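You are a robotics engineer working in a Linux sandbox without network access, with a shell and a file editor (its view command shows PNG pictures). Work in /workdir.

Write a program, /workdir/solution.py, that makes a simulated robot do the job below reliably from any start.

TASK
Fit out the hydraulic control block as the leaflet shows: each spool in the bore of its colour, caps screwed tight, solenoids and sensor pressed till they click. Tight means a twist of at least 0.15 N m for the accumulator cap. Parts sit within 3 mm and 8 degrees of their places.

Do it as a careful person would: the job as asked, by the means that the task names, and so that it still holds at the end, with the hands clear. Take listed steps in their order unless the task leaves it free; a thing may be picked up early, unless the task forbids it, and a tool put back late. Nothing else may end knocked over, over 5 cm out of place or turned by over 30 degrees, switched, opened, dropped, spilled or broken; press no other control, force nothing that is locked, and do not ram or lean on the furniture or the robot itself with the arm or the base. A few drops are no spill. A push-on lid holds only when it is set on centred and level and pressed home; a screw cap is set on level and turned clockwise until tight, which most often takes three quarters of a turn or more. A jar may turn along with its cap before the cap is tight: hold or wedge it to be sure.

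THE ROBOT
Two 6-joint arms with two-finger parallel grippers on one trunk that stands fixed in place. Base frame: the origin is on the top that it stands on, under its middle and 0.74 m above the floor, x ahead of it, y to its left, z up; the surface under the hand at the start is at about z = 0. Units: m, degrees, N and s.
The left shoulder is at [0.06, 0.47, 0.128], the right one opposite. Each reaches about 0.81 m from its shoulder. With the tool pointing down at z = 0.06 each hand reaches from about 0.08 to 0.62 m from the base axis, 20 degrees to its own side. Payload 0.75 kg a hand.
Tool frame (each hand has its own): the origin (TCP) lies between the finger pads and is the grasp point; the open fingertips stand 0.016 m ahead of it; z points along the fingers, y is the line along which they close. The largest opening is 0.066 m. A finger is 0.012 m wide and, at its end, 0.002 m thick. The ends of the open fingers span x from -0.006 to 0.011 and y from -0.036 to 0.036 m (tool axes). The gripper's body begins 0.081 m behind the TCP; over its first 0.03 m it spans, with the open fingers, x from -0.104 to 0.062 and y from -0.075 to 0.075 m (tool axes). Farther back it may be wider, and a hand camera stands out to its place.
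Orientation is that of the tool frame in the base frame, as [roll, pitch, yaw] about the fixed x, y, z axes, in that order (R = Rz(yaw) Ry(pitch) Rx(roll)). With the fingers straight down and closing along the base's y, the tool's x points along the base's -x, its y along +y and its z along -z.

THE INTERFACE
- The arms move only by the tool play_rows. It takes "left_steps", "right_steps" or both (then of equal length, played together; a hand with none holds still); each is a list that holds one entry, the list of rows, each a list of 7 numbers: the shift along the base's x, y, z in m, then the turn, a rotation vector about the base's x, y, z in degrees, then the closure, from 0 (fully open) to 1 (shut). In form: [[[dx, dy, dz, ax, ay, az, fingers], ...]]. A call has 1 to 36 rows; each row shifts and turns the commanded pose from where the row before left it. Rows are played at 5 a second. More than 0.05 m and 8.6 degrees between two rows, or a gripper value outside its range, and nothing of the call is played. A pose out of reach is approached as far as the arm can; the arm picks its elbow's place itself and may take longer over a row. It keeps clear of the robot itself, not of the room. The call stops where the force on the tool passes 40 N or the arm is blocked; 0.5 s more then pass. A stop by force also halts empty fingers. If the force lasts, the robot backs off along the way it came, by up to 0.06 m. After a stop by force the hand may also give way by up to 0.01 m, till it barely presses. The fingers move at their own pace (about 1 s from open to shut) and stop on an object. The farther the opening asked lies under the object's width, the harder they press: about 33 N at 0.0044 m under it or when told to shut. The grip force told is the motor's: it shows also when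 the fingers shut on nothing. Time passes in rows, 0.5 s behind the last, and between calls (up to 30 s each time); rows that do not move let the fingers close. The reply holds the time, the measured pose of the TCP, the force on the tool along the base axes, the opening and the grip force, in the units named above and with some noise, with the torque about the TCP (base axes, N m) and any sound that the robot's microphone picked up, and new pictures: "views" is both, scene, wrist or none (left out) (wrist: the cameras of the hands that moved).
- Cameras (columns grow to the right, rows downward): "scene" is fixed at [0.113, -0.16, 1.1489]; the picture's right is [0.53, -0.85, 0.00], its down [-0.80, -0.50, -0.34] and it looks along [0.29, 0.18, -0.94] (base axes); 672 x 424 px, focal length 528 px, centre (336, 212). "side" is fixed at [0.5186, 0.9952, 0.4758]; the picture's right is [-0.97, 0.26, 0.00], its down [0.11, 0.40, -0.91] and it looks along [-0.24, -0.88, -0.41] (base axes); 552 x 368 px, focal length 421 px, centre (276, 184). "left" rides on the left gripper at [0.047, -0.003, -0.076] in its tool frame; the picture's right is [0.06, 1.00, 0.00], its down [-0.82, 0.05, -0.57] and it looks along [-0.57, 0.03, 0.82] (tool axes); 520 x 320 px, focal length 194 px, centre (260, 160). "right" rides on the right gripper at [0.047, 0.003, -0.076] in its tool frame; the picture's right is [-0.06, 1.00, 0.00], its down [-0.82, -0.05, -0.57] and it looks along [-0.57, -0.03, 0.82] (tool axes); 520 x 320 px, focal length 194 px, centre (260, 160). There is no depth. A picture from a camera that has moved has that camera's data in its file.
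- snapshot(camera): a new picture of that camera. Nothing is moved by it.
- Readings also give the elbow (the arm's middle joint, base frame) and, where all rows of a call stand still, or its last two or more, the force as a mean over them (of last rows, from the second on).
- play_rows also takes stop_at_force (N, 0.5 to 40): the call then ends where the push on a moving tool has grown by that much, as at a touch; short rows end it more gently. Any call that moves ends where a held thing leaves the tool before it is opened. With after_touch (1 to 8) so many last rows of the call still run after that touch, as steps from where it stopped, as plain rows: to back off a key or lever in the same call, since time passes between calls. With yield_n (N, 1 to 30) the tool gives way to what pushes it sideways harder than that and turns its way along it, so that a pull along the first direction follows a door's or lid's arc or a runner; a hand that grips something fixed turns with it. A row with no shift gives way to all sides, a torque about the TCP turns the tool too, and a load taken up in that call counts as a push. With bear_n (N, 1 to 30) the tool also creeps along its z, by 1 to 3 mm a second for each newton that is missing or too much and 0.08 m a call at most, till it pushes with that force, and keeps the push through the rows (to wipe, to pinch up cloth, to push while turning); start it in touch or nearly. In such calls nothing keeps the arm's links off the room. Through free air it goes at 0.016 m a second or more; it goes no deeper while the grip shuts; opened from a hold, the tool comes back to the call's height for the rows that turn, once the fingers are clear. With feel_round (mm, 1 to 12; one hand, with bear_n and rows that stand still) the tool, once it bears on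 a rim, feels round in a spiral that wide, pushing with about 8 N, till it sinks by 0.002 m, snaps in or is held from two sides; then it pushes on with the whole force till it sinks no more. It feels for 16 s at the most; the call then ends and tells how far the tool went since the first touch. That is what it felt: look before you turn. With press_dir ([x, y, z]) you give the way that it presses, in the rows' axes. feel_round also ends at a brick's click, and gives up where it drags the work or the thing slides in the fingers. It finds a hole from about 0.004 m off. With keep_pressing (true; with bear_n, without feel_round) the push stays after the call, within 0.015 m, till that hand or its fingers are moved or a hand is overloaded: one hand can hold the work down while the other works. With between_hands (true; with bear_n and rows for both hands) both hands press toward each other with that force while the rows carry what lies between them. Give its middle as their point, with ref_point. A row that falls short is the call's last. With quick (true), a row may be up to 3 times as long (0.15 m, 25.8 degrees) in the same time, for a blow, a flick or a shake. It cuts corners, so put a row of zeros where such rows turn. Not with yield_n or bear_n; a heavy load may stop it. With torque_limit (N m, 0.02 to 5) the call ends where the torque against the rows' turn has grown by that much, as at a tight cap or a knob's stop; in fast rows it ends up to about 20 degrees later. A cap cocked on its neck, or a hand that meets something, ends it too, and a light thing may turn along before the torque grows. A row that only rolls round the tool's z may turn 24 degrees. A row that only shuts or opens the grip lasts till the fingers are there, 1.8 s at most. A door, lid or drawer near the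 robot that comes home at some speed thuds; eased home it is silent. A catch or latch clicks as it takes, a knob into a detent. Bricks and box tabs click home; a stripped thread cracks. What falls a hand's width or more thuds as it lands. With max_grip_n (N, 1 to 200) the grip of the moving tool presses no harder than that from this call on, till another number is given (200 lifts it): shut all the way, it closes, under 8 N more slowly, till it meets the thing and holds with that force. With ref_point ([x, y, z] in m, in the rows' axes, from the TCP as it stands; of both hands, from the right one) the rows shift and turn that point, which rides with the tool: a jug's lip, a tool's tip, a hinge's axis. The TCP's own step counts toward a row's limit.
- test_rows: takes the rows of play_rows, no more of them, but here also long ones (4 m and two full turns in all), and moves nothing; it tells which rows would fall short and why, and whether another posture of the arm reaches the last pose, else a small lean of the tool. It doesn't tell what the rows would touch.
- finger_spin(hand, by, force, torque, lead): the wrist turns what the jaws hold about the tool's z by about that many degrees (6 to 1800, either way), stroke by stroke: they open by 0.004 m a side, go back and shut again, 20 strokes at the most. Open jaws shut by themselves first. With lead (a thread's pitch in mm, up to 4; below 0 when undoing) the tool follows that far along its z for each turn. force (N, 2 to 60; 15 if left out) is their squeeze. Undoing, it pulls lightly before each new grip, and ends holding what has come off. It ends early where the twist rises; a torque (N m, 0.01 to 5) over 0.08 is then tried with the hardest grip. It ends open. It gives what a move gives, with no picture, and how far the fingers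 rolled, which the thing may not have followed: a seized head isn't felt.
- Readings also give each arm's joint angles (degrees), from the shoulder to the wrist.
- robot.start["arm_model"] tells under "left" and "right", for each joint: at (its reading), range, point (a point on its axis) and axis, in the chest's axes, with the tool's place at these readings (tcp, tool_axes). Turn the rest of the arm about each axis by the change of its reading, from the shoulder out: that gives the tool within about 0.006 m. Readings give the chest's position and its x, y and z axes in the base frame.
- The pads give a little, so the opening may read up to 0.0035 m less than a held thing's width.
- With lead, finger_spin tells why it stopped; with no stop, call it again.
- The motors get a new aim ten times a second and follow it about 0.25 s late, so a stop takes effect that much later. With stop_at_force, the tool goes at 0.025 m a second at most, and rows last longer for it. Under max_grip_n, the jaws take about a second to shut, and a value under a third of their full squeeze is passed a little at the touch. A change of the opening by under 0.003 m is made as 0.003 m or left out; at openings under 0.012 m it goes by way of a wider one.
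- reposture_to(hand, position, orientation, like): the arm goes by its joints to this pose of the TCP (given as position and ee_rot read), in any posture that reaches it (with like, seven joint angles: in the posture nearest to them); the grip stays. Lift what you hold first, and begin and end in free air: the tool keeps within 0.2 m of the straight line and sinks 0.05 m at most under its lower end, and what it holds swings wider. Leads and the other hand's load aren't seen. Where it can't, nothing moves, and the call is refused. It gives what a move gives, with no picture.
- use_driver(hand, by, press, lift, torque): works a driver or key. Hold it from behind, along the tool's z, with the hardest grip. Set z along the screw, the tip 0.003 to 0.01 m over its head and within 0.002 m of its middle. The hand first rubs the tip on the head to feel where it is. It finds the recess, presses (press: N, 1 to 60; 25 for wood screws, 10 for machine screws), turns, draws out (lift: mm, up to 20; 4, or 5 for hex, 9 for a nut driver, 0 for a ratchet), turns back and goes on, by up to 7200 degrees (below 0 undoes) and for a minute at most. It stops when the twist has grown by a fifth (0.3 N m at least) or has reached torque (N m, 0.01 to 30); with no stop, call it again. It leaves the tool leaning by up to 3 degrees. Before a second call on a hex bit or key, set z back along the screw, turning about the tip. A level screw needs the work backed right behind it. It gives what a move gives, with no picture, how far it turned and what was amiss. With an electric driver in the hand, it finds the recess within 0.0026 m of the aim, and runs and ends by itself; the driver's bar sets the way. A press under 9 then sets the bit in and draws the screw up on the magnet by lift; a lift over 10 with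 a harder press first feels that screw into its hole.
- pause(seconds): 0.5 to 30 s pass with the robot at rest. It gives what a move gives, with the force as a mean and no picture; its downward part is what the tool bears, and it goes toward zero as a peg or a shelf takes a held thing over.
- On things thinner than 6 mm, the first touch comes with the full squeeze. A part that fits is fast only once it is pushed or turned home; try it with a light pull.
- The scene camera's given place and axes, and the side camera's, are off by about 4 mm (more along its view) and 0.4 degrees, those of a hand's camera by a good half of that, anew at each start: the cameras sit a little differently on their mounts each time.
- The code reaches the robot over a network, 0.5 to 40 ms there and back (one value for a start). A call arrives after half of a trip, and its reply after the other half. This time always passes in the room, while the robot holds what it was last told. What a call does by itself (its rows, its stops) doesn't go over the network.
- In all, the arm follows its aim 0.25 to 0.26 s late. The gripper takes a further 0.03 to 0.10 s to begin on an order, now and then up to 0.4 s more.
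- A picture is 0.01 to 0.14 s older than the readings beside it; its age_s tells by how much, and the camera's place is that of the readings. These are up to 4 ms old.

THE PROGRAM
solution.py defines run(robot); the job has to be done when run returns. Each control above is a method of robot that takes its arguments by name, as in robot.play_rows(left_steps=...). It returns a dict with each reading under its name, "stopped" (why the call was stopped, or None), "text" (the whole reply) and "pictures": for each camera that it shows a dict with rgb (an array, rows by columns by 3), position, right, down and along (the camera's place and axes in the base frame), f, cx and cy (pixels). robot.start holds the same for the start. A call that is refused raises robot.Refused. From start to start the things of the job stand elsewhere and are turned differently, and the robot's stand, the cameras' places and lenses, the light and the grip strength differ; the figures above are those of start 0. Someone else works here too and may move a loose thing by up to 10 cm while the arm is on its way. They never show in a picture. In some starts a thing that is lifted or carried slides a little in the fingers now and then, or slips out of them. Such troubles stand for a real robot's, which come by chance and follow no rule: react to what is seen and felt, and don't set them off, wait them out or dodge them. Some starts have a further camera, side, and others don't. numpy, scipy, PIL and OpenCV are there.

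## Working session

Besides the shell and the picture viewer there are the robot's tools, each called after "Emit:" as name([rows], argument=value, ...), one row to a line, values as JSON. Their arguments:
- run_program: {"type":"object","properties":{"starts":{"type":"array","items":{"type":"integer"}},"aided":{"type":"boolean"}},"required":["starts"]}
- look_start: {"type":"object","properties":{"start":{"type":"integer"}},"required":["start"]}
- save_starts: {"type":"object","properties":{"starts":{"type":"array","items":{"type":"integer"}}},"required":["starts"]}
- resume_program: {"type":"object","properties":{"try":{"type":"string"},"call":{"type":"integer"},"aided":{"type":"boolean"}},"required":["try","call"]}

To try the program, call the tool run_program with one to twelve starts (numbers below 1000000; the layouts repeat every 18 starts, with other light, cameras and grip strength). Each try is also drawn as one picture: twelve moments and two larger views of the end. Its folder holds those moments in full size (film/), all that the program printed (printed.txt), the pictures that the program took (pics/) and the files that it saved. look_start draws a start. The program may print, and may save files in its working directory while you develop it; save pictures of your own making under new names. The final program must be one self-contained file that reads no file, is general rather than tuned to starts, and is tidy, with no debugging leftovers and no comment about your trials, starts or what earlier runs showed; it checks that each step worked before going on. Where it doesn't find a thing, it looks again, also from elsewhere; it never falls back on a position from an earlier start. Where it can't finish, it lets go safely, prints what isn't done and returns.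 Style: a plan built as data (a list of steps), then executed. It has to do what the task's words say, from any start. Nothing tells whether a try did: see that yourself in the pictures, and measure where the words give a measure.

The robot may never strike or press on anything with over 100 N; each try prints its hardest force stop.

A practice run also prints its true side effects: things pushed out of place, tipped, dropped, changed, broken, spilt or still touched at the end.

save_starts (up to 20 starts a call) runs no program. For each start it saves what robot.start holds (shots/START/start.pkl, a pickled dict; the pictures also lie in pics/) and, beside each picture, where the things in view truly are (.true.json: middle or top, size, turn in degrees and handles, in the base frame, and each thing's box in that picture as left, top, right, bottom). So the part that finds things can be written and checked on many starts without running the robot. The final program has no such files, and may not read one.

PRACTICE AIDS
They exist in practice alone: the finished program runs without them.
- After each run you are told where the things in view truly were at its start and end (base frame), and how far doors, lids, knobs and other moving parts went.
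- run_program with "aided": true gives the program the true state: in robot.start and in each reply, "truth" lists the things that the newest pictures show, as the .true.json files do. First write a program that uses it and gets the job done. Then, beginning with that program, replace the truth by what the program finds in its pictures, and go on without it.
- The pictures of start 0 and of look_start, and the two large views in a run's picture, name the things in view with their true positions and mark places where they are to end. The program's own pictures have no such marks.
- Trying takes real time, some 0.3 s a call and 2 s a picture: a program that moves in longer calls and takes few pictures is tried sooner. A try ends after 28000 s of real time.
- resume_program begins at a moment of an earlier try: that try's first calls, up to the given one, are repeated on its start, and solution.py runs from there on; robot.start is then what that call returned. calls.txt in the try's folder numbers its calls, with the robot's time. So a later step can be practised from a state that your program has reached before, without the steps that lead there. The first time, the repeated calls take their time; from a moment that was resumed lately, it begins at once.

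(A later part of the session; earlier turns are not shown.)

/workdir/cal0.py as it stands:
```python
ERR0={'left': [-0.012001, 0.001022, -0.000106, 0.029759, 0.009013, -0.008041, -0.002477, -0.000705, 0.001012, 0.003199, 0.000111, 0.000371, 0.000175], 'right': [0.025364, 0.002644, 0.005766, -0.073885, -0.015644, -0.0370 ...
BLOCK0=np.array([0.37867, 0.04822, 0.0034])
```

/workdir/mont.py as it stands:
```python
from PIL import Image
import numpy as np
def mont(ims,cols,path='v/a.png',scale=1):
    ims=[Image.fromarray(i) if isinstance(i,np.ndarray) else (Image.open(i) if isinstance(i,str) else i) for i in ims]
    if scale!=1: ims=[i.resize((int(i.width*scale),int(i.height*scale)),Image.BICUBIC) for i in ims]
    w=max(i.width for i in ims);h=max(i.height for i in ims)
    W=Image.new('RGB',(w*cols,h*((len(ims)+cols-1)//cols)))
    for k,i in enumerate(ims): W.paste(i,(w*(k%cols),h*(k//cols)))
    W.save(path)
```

Emit:
run_program(starts=[54,56,57,58,59,60,61,63,64,66,70,71], aided=false)

```text
start 54: the program ran to its end; ended at 2011 s after 848 calls; force stops 0; side effects: none; picture: runs/027_start54/film.png
truly, at the start (base frame, m): valve spring middle [0.432, 0.517, 0.01], turned 69.0 degrees; red spool middle [0.507, 0.418, 0.017], turned -40.0 degrees; valve spring middle [0.618, 0.271, 0.01], turned -29.0 degrees; green spool middle [0.274, 0.301, 0.017], turned 58.0 degrees; valve spring middle [0.192, 0.188, 0.01], turned -171.0 degrees; blue spool middle [0.356, 0.541, 0.017], turned 148.0 degrees; valve spring middle [0.271, 0.146, 0.01], turned 42.0 degrees; gold spool middle [0.252, 0.026, 0.017], turned -82.0 degrees; accumulator spring middle [0.303, 0.185, 0.011], turned 165.0 degrees; accumulator piston middle [0.14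, 0.287, 0.008], turned 96.0 degrees; accumulator spring middle [0.549, 0.456, 0.011], turned 24.0 degrees; accumulator piston middle [0.253, 0.512, 0.008], turned -50.0 degrees; oil strainer middle [0.469, -0.399, 0.018], turned 177.0 degrees; shift solenoid middle [0.186, 0.069, 0.014], turned 36.0 degrees; shift solenoid middle [0.148, -0.062, 0.014], turned 132.0 degrees; shift solenoid middle [0.48, -0.139, 0.014], turned -106.0 degrees
truly, at the end (base frame, m): valve spring middle [0.406, 0.075, 0.023], turned 107.0 degrees; red spool middle [0.406, 0.125, 0.05], turned -62.0 degrees; green spool middle [0.406, 0.075, 0.05], turned 96.0 degrees; valve spring middle [0.405, 0.125, 0.023], turned -157.0 degrees; blue spool middle [0.407, 0.025, 0.05], turned -163.0 degrees; valve spring middle [0.406, 0.025, 0.023], turned -134.0 degrees; gold spool middle [0.407, -0.025, 0.05], turned -21.0 degrees; accumulator spring middle [0.351, -0.024, 0.041], turned -56.0 degrees; accumulator piston middle [0.352, 0.125, 0.06], turned 106.0 degrees; accumulator spring middle [0.351, 0.126, 0.041], turned -22.0 degrees; accumulator piston middle [0.352, -0.025, 0.06], turned 11.0 degrees; oil strainer middle [0.352, 0.075, 0.072], turned -11.0 degrees; shift solenoid middle [0.406, 0.125, 0.095], turned 30.0 degrees; shift solenoid middle [0.406, 0.025, 0.095], turned -126.0 degrees; shift solenoid middle [0.406, -0.025, 0.095], turned 157.0 degrees; shift solenoid middle [0.406, 0.075, 0.095], turned -106.0 degrees
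The block is fitted out.

start 56: the program ran to its end; ended at 2028 s after 898 calls; force stops 0; side effects: none; picture: runs/027_start56/film.png
truly, at the start (base frame, m): valve spring middle [0.474, 0.115, 0.01], turned 150.0 degrees; red spool middle [0.43, -0.018, 0.017], turned -68.0 degrees; valve spring middle [0.076, 0.236, 0.01], turned 123.0 degrees; green spool middle [0.475, 0.052, 0.017], turned 11.0 degrees; valve spring middle [0.211, -0.036, 0.01], turned 35.0 degrees; blue spool middle [0.229, -0.093, 0.017], turned 138.0 degrees; valve spring middle [0.433, 0.279, 0.01], turned -96.0 degrees; gold spool middle [0.215, 0.089, 0.017], turned 48.0 degrees; accumulator spring middle [0.461, 0.172, 0.011], turned 99.0 degrees; accumulator piston middle [0.146, -0.014, 0.008], turned -143.0 degrees; accumulator spring middle [0.119, 0.08, 0.011], turned 29.0 degrees; accumulator piston middle [0.344, 0.1, 0.008], turned -158.0 degrees; oil strainer middle [0.413, -0.204, 0.018], turned 137.0 degrees; shift solenoid middle [0.58, -0.22, 0.014], turned -13.0 degrees; shift solenoid middle [0.452, -0.394, 0.014], turned 62.0 degrees; shift solenoid middle [0.356, -0.47, 0.014], turned -108.0 degrees
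truly, at the end (base frame, m): valve spring middle [0.356, -0.124, 0.023], turned 110.0 degrees; red spool middle [0.357, 0.025, 0.05], turned -115.0 degrees; valve spring middle [0.357, -0.074, 0.023], turned -115.0 degrees; green spool middle [0.357, -0.025, 0.05], turned -116.0 degrees; valve spring middle [0.356, -0.025, 0.023], turned -73.0 degrees; valve spring middle [0.357, 0.026, 0.023], turned -19.0 degrees; gold spool middle [0.357, -0.125, 0.05], turned 150.0 degrees; accumulator spring middle [0.301, 0.025, 0.041], turned 132.0 degrees; accumulator piston middle [0.303, -0.125, 0.06], turned -139.0 degrees; accumulator spring middle [0.303, -0.125, 0.041], turned 155.0 degrees; accumulator piston middle [0.303, 0.025, 0.06], turned -130.0 degrees; oil strainer middle [0.303, -0.025, 0.072], turned 131.0 degrees; shift solenoid middle [0.357, -0.075, 0.095], turned -19.0 degrees; shift solenoid middle [0.357, 0.025, 0.095], turned 170.0 degrees; shift solenoid middle [0.357, -0.125, 0.095], turned -55.0 degrees; shift solenoid middle [0.357, -0.025, 0.095], turned -41.0 degrees
Trying again, because the piston has stuck in the mouth of its bore.
The block is fitted out.

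start 57: the program ran to its end; ended at 1910 s after 878 calls; force stops 0; side effects: none; picture: runs/027_start57/film.png
truly, at the start (base frame, m): valve spring middle [0.482, 0.318, 0.01], turned -109.0 degrees; red spool middle [0.527, 0.383, 0.017], turned -179.0 degrees; valve spring middle [0.079, 0.278, 0.01], turned 145.0 degrees; green spool middle [0.272, 0.273, 0.017], turned 162.0 degrees; valve spring middle [0.176, 0.066, 0.01], turned -119.0 degrees; blue spool middle [0.245, 0.165, 0.017], turned 138.0 degrees; valve spring middle [0.481, 0.224, 0.01], turned -61.0 degrees; gold spool middle [0.521, 0.313, 0.017], turned -64.0 degrees; accumulator spring middle [0.223, 0.316, 0.011], turned 26.0 degrees; accumulator piston middle [0.191, 0.166, 0.008], turned 30.0 degrees; accumulator spring middle [0.491, 0.489, 0.011], turned -114.0 degrees; accumulator piston middle [0.255, 0.433, 0.008], turned 25.0 degrees; oil strainer middle [0.505, 0.185, 0.018], turned 68.0 degrees; shift solenoid middle [0.497, 0.0, 0.014], turned -117.0 degrees; shift solenoid middle [0.171, -0.093, 0.014], turned 52.0 degrees; shift solenoid middle [0.476, -0.219, 0.014], turned 75.0 degrees
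truly, at the end (base frame, m): valve spring middle [0.406, 0.126, 0.023], turned -108.0 degrees; red spool middle [0.407, 0.175, 0.05], turned -164.0 degrees; valve spring middle [0.406, 0.026, 0.023], turned -119.0 degrees; green spool middle [0.406, 0.126, 0.05], turned 127.0 degrees; valve spring middle [0.406, 0.175, 0.023], turned -94.0 degrees; blue spool middle [0.407, 0.075, 0.05], turned -95.0 degrees; valve spring middle [0.406, 0.075, 0.023], turned 15.0 degrees; gold spool middle [0.406, 0.025, 0.05], turned 73.0 degrees; accumulator spring middle [0.352, 0.026, 0.041], turned 102.0 degrees; accumulator piston middle [0.352, 0.025, 0.06], turned 124.0 degrees; accumulator spring middle [0.353, 0.175, 0.041], turned -162.0 degrees; accumulator piston middle [0.353, 0.175, 0.06], turned -7.0 degrees; oil strainer middle [0.352, 0.125, 0.072], turned -17.0 degrees; shift solenoid middle [0.406, 0.075, 0.095], turned -77.0 degrees; shift solenoid middle [0.406, 0.175, 0.095], turned 30.0 degrees; shift solenoid middle [0.406, 0.025, 0.095], turned -113.0 degrees
The block is fitted out.

start 58: the program ran to its end; ended at 6546 s after 2966 calls; force stops 1, the hardest at 42 N; side effects: none; picture: runs/027_start58/film.png
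truly, at the start (base frame, m): valve spring middle [0.497, 0.352, 0.01], turned 37.0 degrees; red spool middle [0.31, 0.1, 0.017], turned 179.0 degrees; valve spring middle [0.223, 0.429, 0.01], turned -93.0 degrees; green spool middle [0.483, 0.119, 0.017], turned -80.0 degrees; valve spring middle [0.465, 0.064, 0.01], turned 88.0 degrees; blue spool middle [0.13, 0.203, 0.017], turned 176.0 degrees; valve spring middle [0.144, -0.11, 0.01], turned -8.0 degrees; gold spool middle [0.1, 0.251, 0.017], turned 80.0 degrees; accumulator spring middle [0.331, 0.379, 0.011], turned 160.0 degrees; accumulator piston middle [0.386, 0.422, 0.008], turned -170.0 degrees; accumulator spring middle [0.175, 0.082, 0.011], turned -86.0 degrees; accumulator piston middle [0.208, 0.024, 0.008], turned 81.0 degrees; oil strainer middle [0.177, -0.18, 0.018], turned 3.0 degrees; shift solenoid middle [0.217, -0.105, 0.014], turned -83.0 degrees; shift solenoid middle [0.451, -0.162, 0.014], turned 9.0 degrees; shift solenoid middle [0.287, -0.191, 0.014], turned 128.0 degrees
truly, at the end (base frame, m): valve spring middle [0.356, 0.026, 0.043], turned -123.0 degrees; red spool middle [0.31, 0.1, 0.017], turned 179.0 degrees; valve spring middle [0.357, 0.026, 0.023], turned 147.0 degrees; green spool middle [0.483, 0.119, 0.017], turned -80.0 degrees; valve spring middle [0.357, -0.075, 0.023], turned 157.0 degrees; blue spool middle [0.13, 0.203, 0.017], turned 176.0 degrees; valve spring middle [0.356, -0.025, 0.023], turned -101.0 degrees; gold spool middle [0.1, 0.251, 0.017], turned 80.0 degrees; accumulator spring middle [0.302, -0.123, 0.041], turned -29.0 degrees; accumulator piston middle [0.303, 0.025, 0.06], turned 80.0 degrees; accumulator spring middle [0.302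, 0.027, 0.041], turned -86.0 degrees; accumulator piston middle [0.303, -0.125, 0.06], turned 116.0 degrees; oil strainer middle [0.177, -0.18, 0.018], turned 3.0 degrees; shift solenoid middle [0.217, -0.105, 0.014], turned -83.0 degrees; shift solenoid middle [0.451, -0.162, 0.014], turned 9.0 degrees; shift solenoid middle [0.287, -0.191, 0.014], turned 128.0 degrees
Trying again, because the valve spring didn't go into its bore.
Trying again, because no valve spring was found that a hand can take.
Trying again, because no valve spring was found that a hand can take.
Trying again, because no valve spring was found that a hand can take.
Trying again, because the right arm was stopped in row 9 (right hand): the force on the tool passed its limit at 42 N (the readings are from after the stop); the commanded pose is now the measured one.
Trying again, because no valve spring was found that a hand can take.
Trying again, because no valve spring was found that a hand can take.
Trying again, because no valve spring was found that a hand can take.
Trying again, because no valve spring was found that a hand can take.
Stopped, because no valve spring was found that a hand can take.
Not done: put in, valve spring, gold bore.
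Not done: put in, red spool, red bore.
Not done: put in, green spool, green bore.
Not done: put in, blue spool, blue bore.
Not done: put in, gold spool, gold bore.
Not done: put in, solenoid, red bore.
Not done: press home, solenoid, red bore.
Not done: put in, solenoid, green bore.
Not done: press home, solenoid, green bore.
Not done: put in, solenoid, blue bore.
Not done: press home, solenoid, blue bore.
Not done: put in, solenoid, gold bore.
Not done: press home, solenoid, gold bore.
Not done: put in, strainer, strainer bore.
Not done: push down, strainer, strainer bore.
Not done: put in, sensor, sensor bore.
Not done: press home, sensor, sensor bore.

start 59: the program ran to its end; ended at 5531 s after 2457 calls; force stops 0; side effects: none; picture: runs/027_start59/film.png
truly, at the start (base frame, m): valve spring middle [0.454, 0.299, 0.01], turned -19.0 degrees; red spool middle [0.113, 0.36, 0.017], turned 19.0 degrees; valve spring middle [0.04, 0.302, 0.01], turned -157.0 degrees; green spool middle [0.391, 0.354, 0.017], turned -82.0 degrees; valve spring middle [0.079, 0.174, 0.01], turned 32.0 degrees; blue spool middle [0.113, 0.205, 0.017], turned 10.0 degrees; valve spring middle [0.152, 0.072, 0.01], turned 140.0 degrees; gold spool middle [0.176, 0.124, 0.017], turned -128.0 degrees; accumulator spring middle [0.432, 0.379, 0.011], turned -122.0 degrees; accumulator piston middle [0.174, 0.019, 0.008], turned -96.0 degrees; accumulator spring middle [0.133, 0.275, 0.011], turned -159.0 degrees; accumulator piston middle [0.443, 0.147, 0.008], turned -50.0 degrees; oil strainer middle [0.444, -0.231, 0.018], turned -37.0 degrees; shift solenoid middle [0.162, -0.217, 0.018], turned -150.0 degrees; shift solenoid middle [0.266, -0.37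, 0.018], turned -100.0 degrees; shift solenoid middle [0.158, -0.168, 0.014], turned -136.0 degrees
truly, at the end (base frame, m): red spool middle [0.113, 0.36, 0.017], turned 19.0 degrees; valve spring middle [0.307, 0.024, 0.023], turned -110.0 degrees; green spool middle [0.391, 0.354, 0.017], turned -82.0 degrees; valve spring middle [0.074, 0.17, 0.01], turned 13.0 degrees; blue spool middle [0.09, 0.172, 0.017], turned 21.0 degrees; valve spring middle [0.306, 0.126, 0.023], turned 105.0 degrees; gold spool middle [0.176, 0.124, 0.017], turned -128.0 degrees; accumulator spring middle [0.251, -0.024, 0.041], turned -105.0 degrees; accumulator piston middle [0.253, 0.125, 0.06], turned 65.0 degrees; accumulator spring middle [0.252, 0.125, 0.041], turned -149.0 degrees; oil strainer middle [0.444, -0.231, 0.018], turned -37.0 degrees; shift solenoid middle [0.162, -0.217, 0.018], turned -150.0 degrees; shift solenoid middle [0.266, -0.37, 0.018], turned -100.0 degrees; shift solenoid middle [0.158, -0.168, 0.014], turned -136.0 degrees; shift solenoid middle [0.321, -0.1, 0.014], turned -119.0 degrees; accumulator cap middle [0.252, -0.025, 0.08], turned -167.0 degrees
Trying again, because the piston has stuck in the mouth of its bore.
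Trying again, because the left arm was stopped in row 10 (left hand): the held thing left the tool; the commanded pose is now the measured one.
Trying again, because the piston didn't go into its bore.
Trying again, because the piston didn't go into its bore.
Trying again, because no valve spring was found that a hand can take.
Trying again, because no valve spring was found that a hand can take.
Trying again, because no valve spring was found that a hand can take.
Trying again, because no valve spring was found that a hand can take.
Trying again, because no valve spring was found that a hand can take.
Trying again, because no valve spring was found that a hand can take.
Trying again, because no valve spring was found that a hand can take.
Trying again, because no valve spring was found that a hand can take.
Stopped, because no valve spring was found that a hand can take.
Not done: put in, valve spring, gold bore.
Not done: put in, red spool, red bore.
Not done: put in, green spool, green bore.
Not done: put in, blue spool, blue bore.
Not done: put in, gold spool, gold bore.
Not done: put in, solenoid, red bore.
Not done: press home, solenoid, red bore.
Not done: put in, solenoid, green bore.
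Not done: press home, solenoid, green bore.
Not done: put in, solenoid, blue bore.
Not done: press home, solenoid, blue bore.
Not done: put in, solenoid, gold bore.
Not done: press home, solenoid, gold bore.
Not done: put in, strainer, strainer bore.
Not done: push down, strainer, strainer bore.
Not done: put in, sensor, sensor bore.
Not done: press home, sensor, sensor bore.

start 60: the program ran to its end; ended at 1952 s after 863 calls; force stops 0; side effects: none; picture: runs/027_start60/film.png
truly, at the start (base frame, m): valve spring middle [0.468, 0.416, 0.01], turned 159.0 degrees; red spool middle [0.336, 0.438, 0.017], turned 155.0 degrees; valve spring middle [0.503, 0.339, 0.01], turned -158.0 degrees; green spool middle [0.394, 0.504, 0.017], turned 171.0 degrees; valve spring middle [0.298, 0.432, 0.01], turned -179.0 degrees; blue spool middle [0.238, 0.458, 0.017], turned 137.0 degrees; valve spring middle [0.23, -0.027, 0.01], turned 43.0 degrees; gold spool middle [0.551, 0.238, 0.017], turned -23.0 degrees; accumulator spring middle [0.5, 0.233, 0.011], turned -11.0 degrees; accumulator piston middle [0.573, 0.009, 0.008], turned -67.0 degrees; accumulator spring middle [0.223, 0.337, 0.011], turned -165.0 degrees; accumulator piston middle [0.225, 0.176, 0.008], turned 140.0 degrees; oil strainer middle [0.559, -0.314, 0.018], turned 16.0 degrees; shift solenoid middle [0.469, -0.03, 0.014], turned 86.0 degrees; shift solenoid middle [0.526, -0.125, 0.014], turned -46.0 degrees; shift solenoid middle [0.316, -0.432, 0.014], turned -59.0 degrees
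truly, at the end (base frame, m): valve spring middle [0.407, -0.074, 0.023], turned -67.0 degrees; red spool middle [0.406, 0.076, 0.05], turned 23.0 degrees; valve spring middle [0.407, 0.075, 0.023], turned -96.0 degrees; green spool middle [0.407, 0.026, 0.05], turned -2.0 degrees; valve spring middle [0.407, 0.026, 0.023], turned 14.0 degrees; blue spool middle [0.407, -0.025, 0.05], turned -73.0 degrees; valve spring middle [0.407, -0.025, 0.023], turned 135.0 degrees; gold spool middle [0.407, -0.075, 0.05], turned -135.0 degrees; accumulator spring middle [0.353, -0.073, 0.041], turned -129.0 degrees; accumulator piston middle [0.353, -0.074, 0.06], turned -171.0 degrees; accumulator spring middle [0.354, 0.075, 0.041], turned -173.0 degrees; accumulator piston middle [0.353, 0.075, 0.06], turned 107.0 degrees; oil strainer middle [0.353, 0.026, 0.072], turned 100.0 degrees; shift solenoid middle [0.407, -0.025, 0.095], turned 167.0 degrees; shift solenoid middle [0.406, 0.025, 0.095], turned 158.0 degrees; shift solenoid middle [0.406, 0.075, 0.095], turned -156.0 degrees
The block is fitted out.

start 61: the program ran to its end; ended at 966 s after 418 calls; force stops 0; side effects: none; picture: runs/027_start61/film.png
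truly, at the start (base frame, m): valve spring middle [0.36, 0.499, 0.01], turned 127.0 degrees; red spool middle [0.375, 0.275, 0.017], turned -155.0 degrees; valve spring middle [0.268, 0.608, 0.01], turned -85.0 degrees; green spool middle [0.315, 0.458, 0.017], turned 116.0 degrees; valve spring middle [0.1, 0.307, 0.01], turned -167.0 degrees; blue spool middle [0.328, 0.239, 0.017], turned 69.0 degrees; valve spring middle [0.129, 0.233, 0.01], turned 30.0 degrees; gold spool middle [0.34, 0.277, 0.017], turned 165.0 degrees; accumulator spring middle [0.055, 0.14, 0.011], turned -120.0 degrees; accumulator piston middle [0.056, 0.223, 0.008], turned -13.0 degrees; accumulator spring middle [0.366, 0.385, 0.011], turned 108.0 degrees; accumulator piston middle [0.277, 0.283, 0.012], turned 100.0 degrees; oil strainer middle [0.08, 0.012, 0.018], turned 123.0 degrees; shift solenoid middle [0.393, -0.237, 0.014], turned 7.0 degrees; shift solenoid middle [0.438, -0.053, 0.014], turned -155.0 degrees; shift solenoid middle [0.23, -0.306, 0.014], turned -20.0 degrees
truly, at the end (base frame, m): valve spring middle [0.36, 0.499, 0.01], turned 127.0 degrees; red spool middle [0.375, 0.275, 0.017], turned -155.0 degrees; valve spring middle [0.268, 0.608, 0.01], turned -85.0 degrees; green spool middle [0.315, 0.458, 0.017], turned 116.0 degrees; valve spring middle [0.1, 0.307, 0.01], turned -167.0 degrees; blue spool middle [0.328, 0.239, 0.017], turned 69.0 degrees; valve spring middle [0.129, 0.233, 0.01], turned 30.0 degrees; gold spool middle [0.34, 0.277, 0.017], turned 165.0 degrees; accumulator spring middle [0.204, 0.075, 0.041], turned -39.0 degrees; accumulator piston middle [0.203, 0.074, 0.06], turned -114.0 degrees; accumulator spring middle [0.202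, 0.225, 0.041], turned 91.0 degrees; accumulator piston middle [0.203, 0.225, 0.06], turned 87.0 degrees; oil strainer middle [0.08, 0.012, 0.018], turned 123.0 degrees; shift solenoid middle [0.393, -0.237, 0.014], turned 7.0 degrees; shift solenoid middle [0.438, -0.053, 0.014], turned -155.0 degrees; shift solenoid middle [0.23, -0.306, 0.014], turned -20.0 degrees
Trying again, because the piston has stuck in the mouth of its bore.
Trying again, because the piston has stuck in the mouth of its bore.
Trying again, because no hand gets at the cap.
Trying again, because no hand gets at the cap.
Trying again, because no hand gets at the cap.
Trying again, because no hand gets at the cap.
Trying again, because no hand gets at the cap.
Trying again, because no hand gets at the cap.
Trying again, because no hand gets at the cap.
Trying again, because no hand gets at the cap.
Stopped, because no hand gets at the cap.
Not done: screw tight, cap, right accumulator bore.
Not done: put in, valve spring, red bore.
Not done: put in, valve spring, green bore.
Not done: put in, valve spring, blue bore.
Not done: put in, valve spring, gold bore.
Not done: put in, red spool, red bore.
Not done: put in, green spool, green bore.
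Not done: put in, blue spool, blue bore.
Not done: put in, gold spool, gold bore.
Not done: put in, solenoid, red bore.
Not done: press home, solenoid, red bore.
Not done: put in, solenoid, green bore.
Not done: press home, solenoid, green bore.
Not done: put in, solenoid, blue bore.
Not done: press home, solenoid, blue bore.
Not done: put in, solenoid, gold bore.
Not done: press home, solenoid, gold bore.
Not done: put in, strainer, strainer bore.
Not done: push down, strainer, strainer bore.
Not done: put in, sensor, sensor bore.
Not done: press home, sensor, sensor bore.

start 63: the program ran to its end; ended at 2361 s after 1031 calls; force stops 0; side effects: none; picture: runs/027_start63/film.png
truly, at the start (base frame, m): red spool middle [0.446, 0.423, 0.017], turned 156.0 degrees; valve spring middle [0.465, 0.067, 0.01], turned -104.0 degrees; green spool middle [0.463, 0.196, 0.017], turned 81.0 degrees; valve spring middle [0.461, 0.028, 0.01], turned -97.0 degrees; blue spool middle [0.163, 0.038, 0.017], turned -142.0 degrees; valve spring middle [0.446, 0.159, 0.01], turned -100.0 degrees; gold spool middle [0.224, 0.059, 0.017], turned -55.0 degrees; accumulator spring middle [0.518, 0.353, 0.011], turned -142.0 degrees; accumulator piston middle [0.183, -0.026, 0.008], turned 27.0 degrees; accumulator spring middle [0.269, 0.441, 0.011], turned 164.0 degrees; accumulator piston middle [0.076, 0.158, 0.008], turned -172.0 degrees; oil strainer middle [0.263, -0.505, 0.018], turned -142.0 degrees; shift solenoid middle [0.193, -0.098, 0.014], turned -53.0 degrees; shift solenoid middle [0.466, -0.145, 0.014], turned 28.0 degrees; shift solenoid middle [0.212, -0.238, 0.018], turned -176.0 degrees; shift solenoid middle [0.474, -0.384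, 0.014], turned 175.0 degrees
truly, at the end (base frame, m): red spool middle [0.356, 0.025, 0.05], turned -175.0 degrees; green spool middle [0.357, -0.025, 0.05], turned -24.0 degrees; valve spring middle [0.357, -0.075, 0.023], turned -39.0 degrees; blue spool middle [0.357, -0.075, 0.05], turned -100.0 degrees; gold spool middle [0.357, -0.125, 0.05], turned -70.0 degrees; accumulator spring middle [0.304, 0.025, 0.041], turned 114.0 degrees; accumulator piston middle [0.302, -0.125, 0.06], turned -157.0 degrees; accumulator spring middle [0.301, -0.124, 0.041], turned -60.0 degrees; accumulator piston middle [0.303, 0.025, 0.06], turned -127.0 degrees; oil strainer middle [0.303, -0.025, 0.072], turned -143.0 degrees; shift solenoid middle [0.357, -0.125, 0.095], turned 80.0 degrees; shift solenoid middle [0.357, -0.075, 0.095], turned -19.0 degrees; shift solenoid middle [0.357, 0.025, 0.095], turned -64.0 degrees; shift solenoid middle [0.357, -0.025, 0.095], turned -40.0 degrees; accumulator cap middle [0.303, 0.025, 0.079], turned 120.0 degrees; accumulator cap middle [0.303, -0.125, 0.079], turned -137.0 degrees
Trying again, because the right arm was stopped in row 14 (right hand): the held thing left the tool; the commanded pose is now the measured one.
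Trying again, because the right arm was stopped in row 8 (right hand): the held thing left the tool; the commanded pose is now the measured one.
The block is fitted out.

start 64: the program ran to its end; ended at 2040 s after 946 calls; force stops 0; side effects: none; picture: runs/027_start64/film.png
truly, at the start (base frame, m): valve spring middle [0.377, 0.425, 0.01], turned 43.0 degrees; red spool middle [0.429, 0.608, 0.017], turned 105.0 degrees; valve spring middle [0.121, 0.587, 0.01], turned 86.0 degrees; green spool middle [0.242, 0.561, 0.017], turned -54.0 degrees; valve spring middle [0.326, 0.465, 0.016], turned 99.0 degrees; blue spool middle [0.177, 0.583, 0.017], turned -57.0 degrees; valve spring middle [0.128, 0.174, 0.01], turned -171.0 degrees; gold spool middle [0.26, 0.307, 0.017], turned -121.0 degrees; accumulator spring middle [0.415, 0.298, 0.011], turned 19.0 degrees; accumulator piston middle [0.406, 0.377, 0.008], turned -5.0 degrees; accumulator spring middle [0.387, 0.182, 0.011], turned -7.0 degrees; accumulator piston middle [0.173, 0.241, 0.008], turned -19.0 degrees; oil strainer middle [0.422, 0.032, 0.018], turned 99.0 degrees; shift solenoid middle [0.359, -0.286, 0.014], turned -96.0 degrees; shift solenoid middle [0.079, 0.082, 0.014], turned 119.0 degrees; shift solenoid middle [0.5, -0.073, 0.014], turned -70.0 degrees
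truly, at the end (base frame, m): valve spring middle [0.307, 0.176, 0.023], turned -23.0 degrees; red spool middle [0.307, 0.225, 0.05], turned 38.0 degrees; valve spring middle [0.307, 0.225, 0.023], turned -4.0 degrees; green spool middle [0.307, 0.175, 0.05], turned -164.0 degrees; valve spring middle [0.307, 0.076, 0.023], turned -26.0 degrees; blue spool middle [0.306, 0.125, 0.05], turned -157.0 degrees; valve spring middle [0.307, 0.126, 0.023], turned 155.0 degrees; gold spool middle [0.307, 0.075, 0.05], turned -82.0 degrees; accumulator spring middle [0.252, 0.075, 0.041], turned 39.0 degrees; accumulator piston middle [0.252, 0.075, 0.06], turned -1.0 degrees; accumulator spring middle [0.253, 0.224, 0.041], turned 14.0 degrees; accumulator piston middle [0.253, 0.225, 0.06], turned 33.0 degrees; oil strainer middle [0.253, 0.175, 0.072], turned -54.0 degrees; shift solenoid middle [0.307, 0.225, 0.095], turned 68.0 degrees; shift solenoid middle [0.307, 0.075, 0.095], turned -46.0 degrees; shift solenoid middle [0.307, 0.125, 0.095], turned -129.0 degrees
The block is fitted out.

start 66: the program ran to its end; ended at 2102 s after 1096 calls; force stops 0; side effects: none; picture: runs/027_start66/film.png
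truly, at the start (base frame, m): valve spring middle [0.081, 0.017, 0.01], turned -15.0 degrees; red spool middle [0.422, 0.147, 0.017], turned -62.0 degrees; valve spring middle [0.44, 0.39, 0.01], turned 97.0 degrees; green spool middle [0.467, 0.069, 0.017], turned 128.0 degrees; valve spring middle [0.431, 0.087, 0.01], turned 146.0 degrees; blue spool middle [0.247, -0.139, 0.017], turned 113.0 degrees; valve spring middle [0.215, 0.391, 0.01], turned 58.0 degrees; gold spool middle [0.471, 0.022, 0.017], turned 155.0 degrees; accumulator spring middle [0.48, 0.202, 0.011], turned 96.0 degrees; accumulator piston middle [0.124, 0.089, 0.008], turned 162.0 degrees; accumulator spring middle [0.439, -0.018, 0.011], turned 36.0 degrees; accumulator piston middle [0.477, 0.302, 0.008], turned 126.0 degrees; oil strainer middle [0.454, -0.068, 0.018], turned 143.0 degrees; shift solenoid middle [0.169, -0.076, 0.014], turned -65.0 degrees; shift solenoid middle [0.453, -0.172, 0.014], turned -92.0 degrees; shift solenoid middle [0.345, -0.468, 0.014], turned 14.0 degrees
truly, at the end (base frame, m): valve spring middle [0.356, -0.124, 0.023], turned -31.0 degrees; red spool middle [0.357, 0.026, 0.05], turned -167.0 degrees; valve spring middle [0.357, 0.026, 0.023], turned 147.0 degrees; green spool middle [0.357, -0.025, 0.05], turned -138.0 degrees; valve spring middle [0.357, -0.023, 0.023], turned -86.0 degrees; valve spring middle [0.356, -0.074, 0.023], turned -102.0 degrees; gold spool middle [0.356, -0.124, 0.05], turned -111.0 degrees; accumulator spring middle [0.301, 0.027, 0.041], turned 48.0 degrees; accumulator piston middle [0.302, -0.124, 0.06], turned -112.0 degrees; accumulator spring middle [0.302, -0.126, 0.041], turned 166.0 degrees; accumulator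 piston middle [0.302, 0.026, 0.06], turned 158.0 degrees; oil strainer middle [0.303, -0.025, 0.072], turned -177.0 degrees; shift solenoid middle [0.357, -0.024, 0.095], turned -45.0 degrees; shift solenoid middle [0.357, 0.026, 0.095], turned -55.0 degrees; shift solenoid middle [0.357, -0.124, 0.095], turned 2.0 degrees; shift solenoid middle [0.357, -0.074, 0.095], turned -10.0 degrees
The block is fitted out.

start 70: the program ran to its end; ended at 1988 s after 899 calls; force stops 0; side effects: none; picture: runs/027_start70/film.png
truly, at the start (base frame, m): valve spring middle [0.511, 0.148, 0.01], turned 74.0 degrees; red spool middle [0.538, -0.034, 0.017], turned 64.0 degrees; valve spring middle [0.174, 0.088, 0.01], turned -146.0 degrees; green spool middle [0.205, 0.051, 0.017], turned 9.0 degrees; valve spring middle [0.108, 0.02, 0.01], turned -70.0 degrees; blue spool middle [0.499, -0.167, 0.017], turned -144.0 degrees; valve spring middle [0.485, -0.095, 0.01], turned 100.0 degrees; gold spool middle [0.502, -0.007, 0.017], turned 104.0 degrees; accumulator spring middle [0.339, 0.395, 0.011], turned 23.0 degrees; accumulator piston middle [0.204, -0.025, 0.008], turned -2.0 degrees; accumulator spring middle [0.185, -0.086, 0.011], turned -34.0 degrees; accumulator piston middle [0.533, 0.05, 0.008], turned -11.0 degrees; oil strainer middle [0.259, -0.226, 0.018], turned 26.0 degrees; shift solenoid middle [0.479, -0.473, 0.017], turned 21.0 degrees; shift solenoid middle [0.441, -0.539, 0.014], turned -58.0 degrees; shift solenoid middle [0.187, -0.339, 0.014], turned -50.0 degrees
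truly, at the end (base frame, m): valve spring middle [0.406, -0.176, 0.023], turned -42.0 degrees; red spool middle [0.407, -0.025, 0.05], turned 103.0 degrees; valve spring middle [0.405, -0.025, 0.023], turned -3.0 degrees; green spool middle [0.407, -0.075, 0.05], turned -15.0 degrees; valve spring middle [0.406, -0.126, 0.023], turned -88.0 degrees; gold spool middle [0.407, -0.175, 0.05], turned -111.0 degrees; accumulator spring middle [0.352, -0.175, 0.041], turned -44.0 degrees; accumulator piston middle [0.352, -0.025, 0.06], turned -84.0 degrees; accumulator spring middle [0.352, -0.025, 0.041], turned -126.0 degrees; accumulator piston middle [0.353, -0.175, 0.06], turned -42.0 degrees; oil strainer middle [0.352, -0.076, 0.072], turned 16.0 degrees; shift solenoid middle [0.407, -0.175, 0.095], turned -51.0 degrees; shift solenoid middle [0.406, -0.025, 0.095], turned 158.0 degrees; shift solenoid middle [0.407, -0.125, 0.095], turned -23.0 degrees; shift solenoid middle [0.407, -0.075, 0.095], turned -39.0 degrees; accumulator cap middle [0.353, -0.175, 0.079], turned 34.0 degrees
The block is fitted out.

start 71: the program ran to its end; ended at 2158 s after 864 calls; force stops 0; side effects: none; picture: runs/027_start71/film.png
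truly, at the start (base frame, m): valve spring middle [0.284, 0.133, 0.01], turned 65.0 degrees; red spool middle [0.244, -0.017, 0.017], turned 66.0 degrees; valve spring middle [0.405, 0.513, 0.01], turned -121.0 degrees; green spool middle [0.372, 0.137, 0.017], turned -32.0 degrees; valve spring middle [0.549, -0.005, 0.01], turned -167.0 degrees; blue spool middle [0.554, 0.065, 0.017], turned -152.0 degrees; valve spring middle [0.51, 0.066, 0.01], turned 135.0 degrees; gold spool middle [0.17, 0.232, 0.017], turned 31.0 degrees; accumulator spring middle [0.219, 0.203, 0.011], turned -168.0 degrees; accumulator piston middle [0.18, 0.277, 0.008], turned -136.0 degrees; accumulator spring middle [0.494, 0.228, 0.011], turned 10.0 degrees; accumulator piston middle [0.56, 0.228, 0.008], turned 3.0 degrees; oil strainer middle [0.225, -0.184, 0.018], turned 121.0 degrees; shift solenoid middle [0.488, -0.266, 0.014], turned -162.0 degrees; shift solenoid middle [0.473, -0.359, 0.014], turned -14.0 degrees; shift solenoid middle [0.533, -0.192, 0.014], turned 166.0 degrees
truly, at the end (base frame, m): valve spring middle [0.407, 0.025, 0.023], turned 20.0 degrees; red spool middle [0.406, 0.075, 0.05], turned 46.0 degrees; gold spool middle [0.407, -0.075, 0.05], turned -133.0 degrees; accumulator spring middle [0.352, -0.073, 0.041], turned 44.0 degrees; accumulator piston middle [0.353, 0.075, 0.06], turned -164.0 degrees; accumulator spring middle [0.351, 0.076, 0.041], turned -11.0 degrees; accumulator piston middle [0.353, -0.075, 0.06], turned -139.0 degrees; oil strainer middle [0.353, 0.026, 0.072], turned -120.0 degrees; shift solenoid middle [0.406, 0.075, 0.095], turned -174.0 degrees; shift solenoid middle [0.406, -0.075, 0.095], turned -180.0 degrees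; shift solenoid middle [0.406, 0.025, 0.095], turned -179.0 degrees; shift solenoid middle [0.406, -0.025, 0.095], turned 137.0 degrees; accumulator cap middle [0.352, 0.075, 0.079], turned -36.0 degrees; accumulator cap middle [0.352, -0.075, 0.079], turned 9.0 degrees; temperature sensor middle [0.352, -0.025, 0.083], turned 119.0 degrees; small spares bin middle [0.703, -0.45, 0.038], turned -89.0 degrees
The block is fitted out.
```

```bash
cd /workdir; ls runs/027_start58 runs/027_start58/pics | head -24; ls runs/027_start58/pics | wc -l; cat runs/027_start58/pics/$(ls runs/027_start58/pics | grep json | sed -n 30p); sed -n 1,25p t_dbg.py; cat lib.py | head -40
```

```text
runs/027_start58:
calls.txt
film
film.png
pics
printed.txt
solution.py

runs/027_start58/pics:
000_left.json
000_left.png
000_right.json
000_right.png
000_scene.json
000_scene.png
000_side.json
000_side.png
006_scene.json
006_scene.png
007_side.json
007_side.png
010_left.json
010_left.png
012_left.json
2380
{"position": [0.3616, -0.0029, 0.2475], "right": [0.4046, -0.9145, 0.0071], "down": [-0.7437, -0.3245, 0.5844], "along": [-0.5322, -0.2418, -0.8114], "f": 194.3, "cx": 260.0, "cy": 160.0, "age_s": 0.106}exec(open('t_find.py').read().split("if __name__")[0])
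def outline(im,v,p,u0,k,col=(255,0,255)):
    for so in p.solids():
        for z in (-1,1):
            a=np.linspace(0,6.3,40);pts=so.centre+np.c_[np.cos(a)*so.half[0],np.sin(a)*so.half[0],0*a+z*so.half[2]]@so.axes.T
            cv2.polylines(im,[(((v.project(pts)-u0+0.5)*k-0.5)*8).astype('i4')],False,col,1,cv2.LINE_AA,3)
def crops(vs,c,parts=(),n=4,size=96,r=0.035):
    ims=[]
    for v in vs[:n]:
        u=v.project(c);h=int(v.f*r/((c-v.position)@v.axes[:,2]))+2;u0=u.round()-h;g=np.stack(np.meshgrid(np.arange(2*h+1),np.arange(2*h+1)),-1)+u0
        a=cv2.resize(sample(np.ascontiguousarray(v.rgb),g),(size,size),interpolation=cv2.INTER_CUBIC)
        l=cv2.resize(PAL[sample(v.labels,g,cv2.INTER_NEAREST,cv2.BORDER_CONSTANT)],(size,size),interpolation=cv2.INTER_NEAREST)
        for p in parts: outline(l,v,p,u0,size/(2*h+1))
        ims+=[a,l]
    return ims+[np.zeros((size,size,3),'u1')]*(2*n-len(ims))
def probe(V,tr,x,y):
    S=sightings(V,(x-0.04,y-0.04),(x+0.04,y+0.04),0);S=sorted(S,key=lambda s:np.hypot(*(s[0][:2]-[x,y])))
    c=np.array([x,y,0.01]);out=[]
    if S and np.hypot(*(S[0][0][:2]-[x,y]))<0.03: c=S[0][0];print((x,y),c,(S[0][1]/S[0][1].sum()*100).round().astype(int))
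    else: print((x,y),'no sighting')
    vs=best_views(V,c)
    for k in KINDS.values():
        for p in guesses(k,c,vs,tr):
            t=Template(p,vs);f,sh=t.score();out.append((f,sh,p))
    out.sort(key=lambda o:-o[0]);print('    ','; '.join('%s z%.1f f%.0f s%.2f'%(p.kind.name,p.axis[2],f,sh) for f,sh,p in out[:4]))
import glob,pickle
exec(''.join(open(f).read() for f in sorted(glob.glob('/workdir/src/*.py'))))
from mont import mont
np.set_printoptions(precision=2,suppress=True,linewidth=200)
class FakeLink:
    def __init__(s,r): s.reply=r
def loadrun(path,err=None):
    s,L=pickle.load(open(path+'/log.pkl','rb'));link=FakeLink(s);arms={h:Arm(link,h) for h in HANDS}
    if err:
        for h in HANDS: arms[h].calibration.set(pad(err[h]))
    V=[]
    for n,t,k,r in L:
        if 'left_position' in r: link.reply=r
        if n=='snapshot' and k['camera'] in HANDS:
            link.call=lambda *a,**k:r
            v=arms[k['camera']].look();v.tag=t;v.reply=link.reply;v.truth=r.get('truth');V.append(v)
    return s,L,arms,V
def plane(v,o,ex,ey,w,h,ppm=6,grid=5):
    """picture of the plane through o; w,h half sizes in mm"""
    X,Y=np.meshgrid(np.arange(-w*ppm,w*ppm+1)/ppm*MM,-np.arange(-h*ppm,h*ppm+1)/ppm*MM)
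    im=sample(np.ascontiguousarray(v.rgb),v.project(o+X[...,None]*ex+Y[...,None]*ey),cv2.INTER_CUBIC).copy()
    g=im.copy();g[::grid*ppm]=(255,255,0);g[:,::grid*ppm]=(255,255,0);im=(im*0.8+g*0.2).astype('u1')
    im[h*ppm,::3]=(255,0,255);im[::3,w*ppm]=(255,0,255)
    return im
exec(open('/workdir/cal0.py').read())
import json
def data(s):
    err,b=pickle.load(open(f'/workdir/runs/009_start{s}/cal.pkl','rb'))
    st,L,arms,V=loadrun(f'/workdir/runs/009_start{s}',err)
    T=[]
    for f in glob.glob(f'/workdir/shots/{s}/pics/*.true.json'):
        for t in json.load(open(f))['things']:
            if not any(u['centre']==t['centre'] for u in T): T.append(t)
    return b,V,T,arms
PAL=np.array([(40,0,60),(60,75,68),(200,170,120),(255,255,255),(160,160,170),(200,120,200),(0,0,0),(255,0,0),(255,130,0),(255,230,0),(0,200,0),(0,220,220),(0,60,255)],'u1')
NAME={'accumulator piston':'piston','accumulator cap':'cap','oil strainer':'strainer','shift solenoid':'solenoid','pressure sensor':'sensor'}
def tparts(T):
    out=[]
    for t in T:
        k=KINDS.get(NAME.get(t['name'],t['name']));ti=t['tilt']*DEG
```

Emit:
save_starts(starts=[58,59,61,56,63])

```text
shots/58: start.pkl, pics/000_scene.true.json, pics/000_right.true.json, pics/000_left.true.json, pics/000_side.true.json
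shots/59: start.pkl, pics/000_scene.true.json, pics/000_right.true.json, pics/000_left.true.json, pics/000_side.true.json
shots/61: start.pkl, pics/000_scene.true.json, pics/000_right.true.json, pics/000_left.true.json, pics/000_side.true.json
shots/56: start.pkl, pics/000_scene.true.json, pics/000_right.true.json, pics/000_left.true.json, pics/000_side.true.json
shots/63: start.pkl, pics/000_scene.true.json, pics/000_right.true.json, pics/000_left.true.json, pics/000_side.true.json
```

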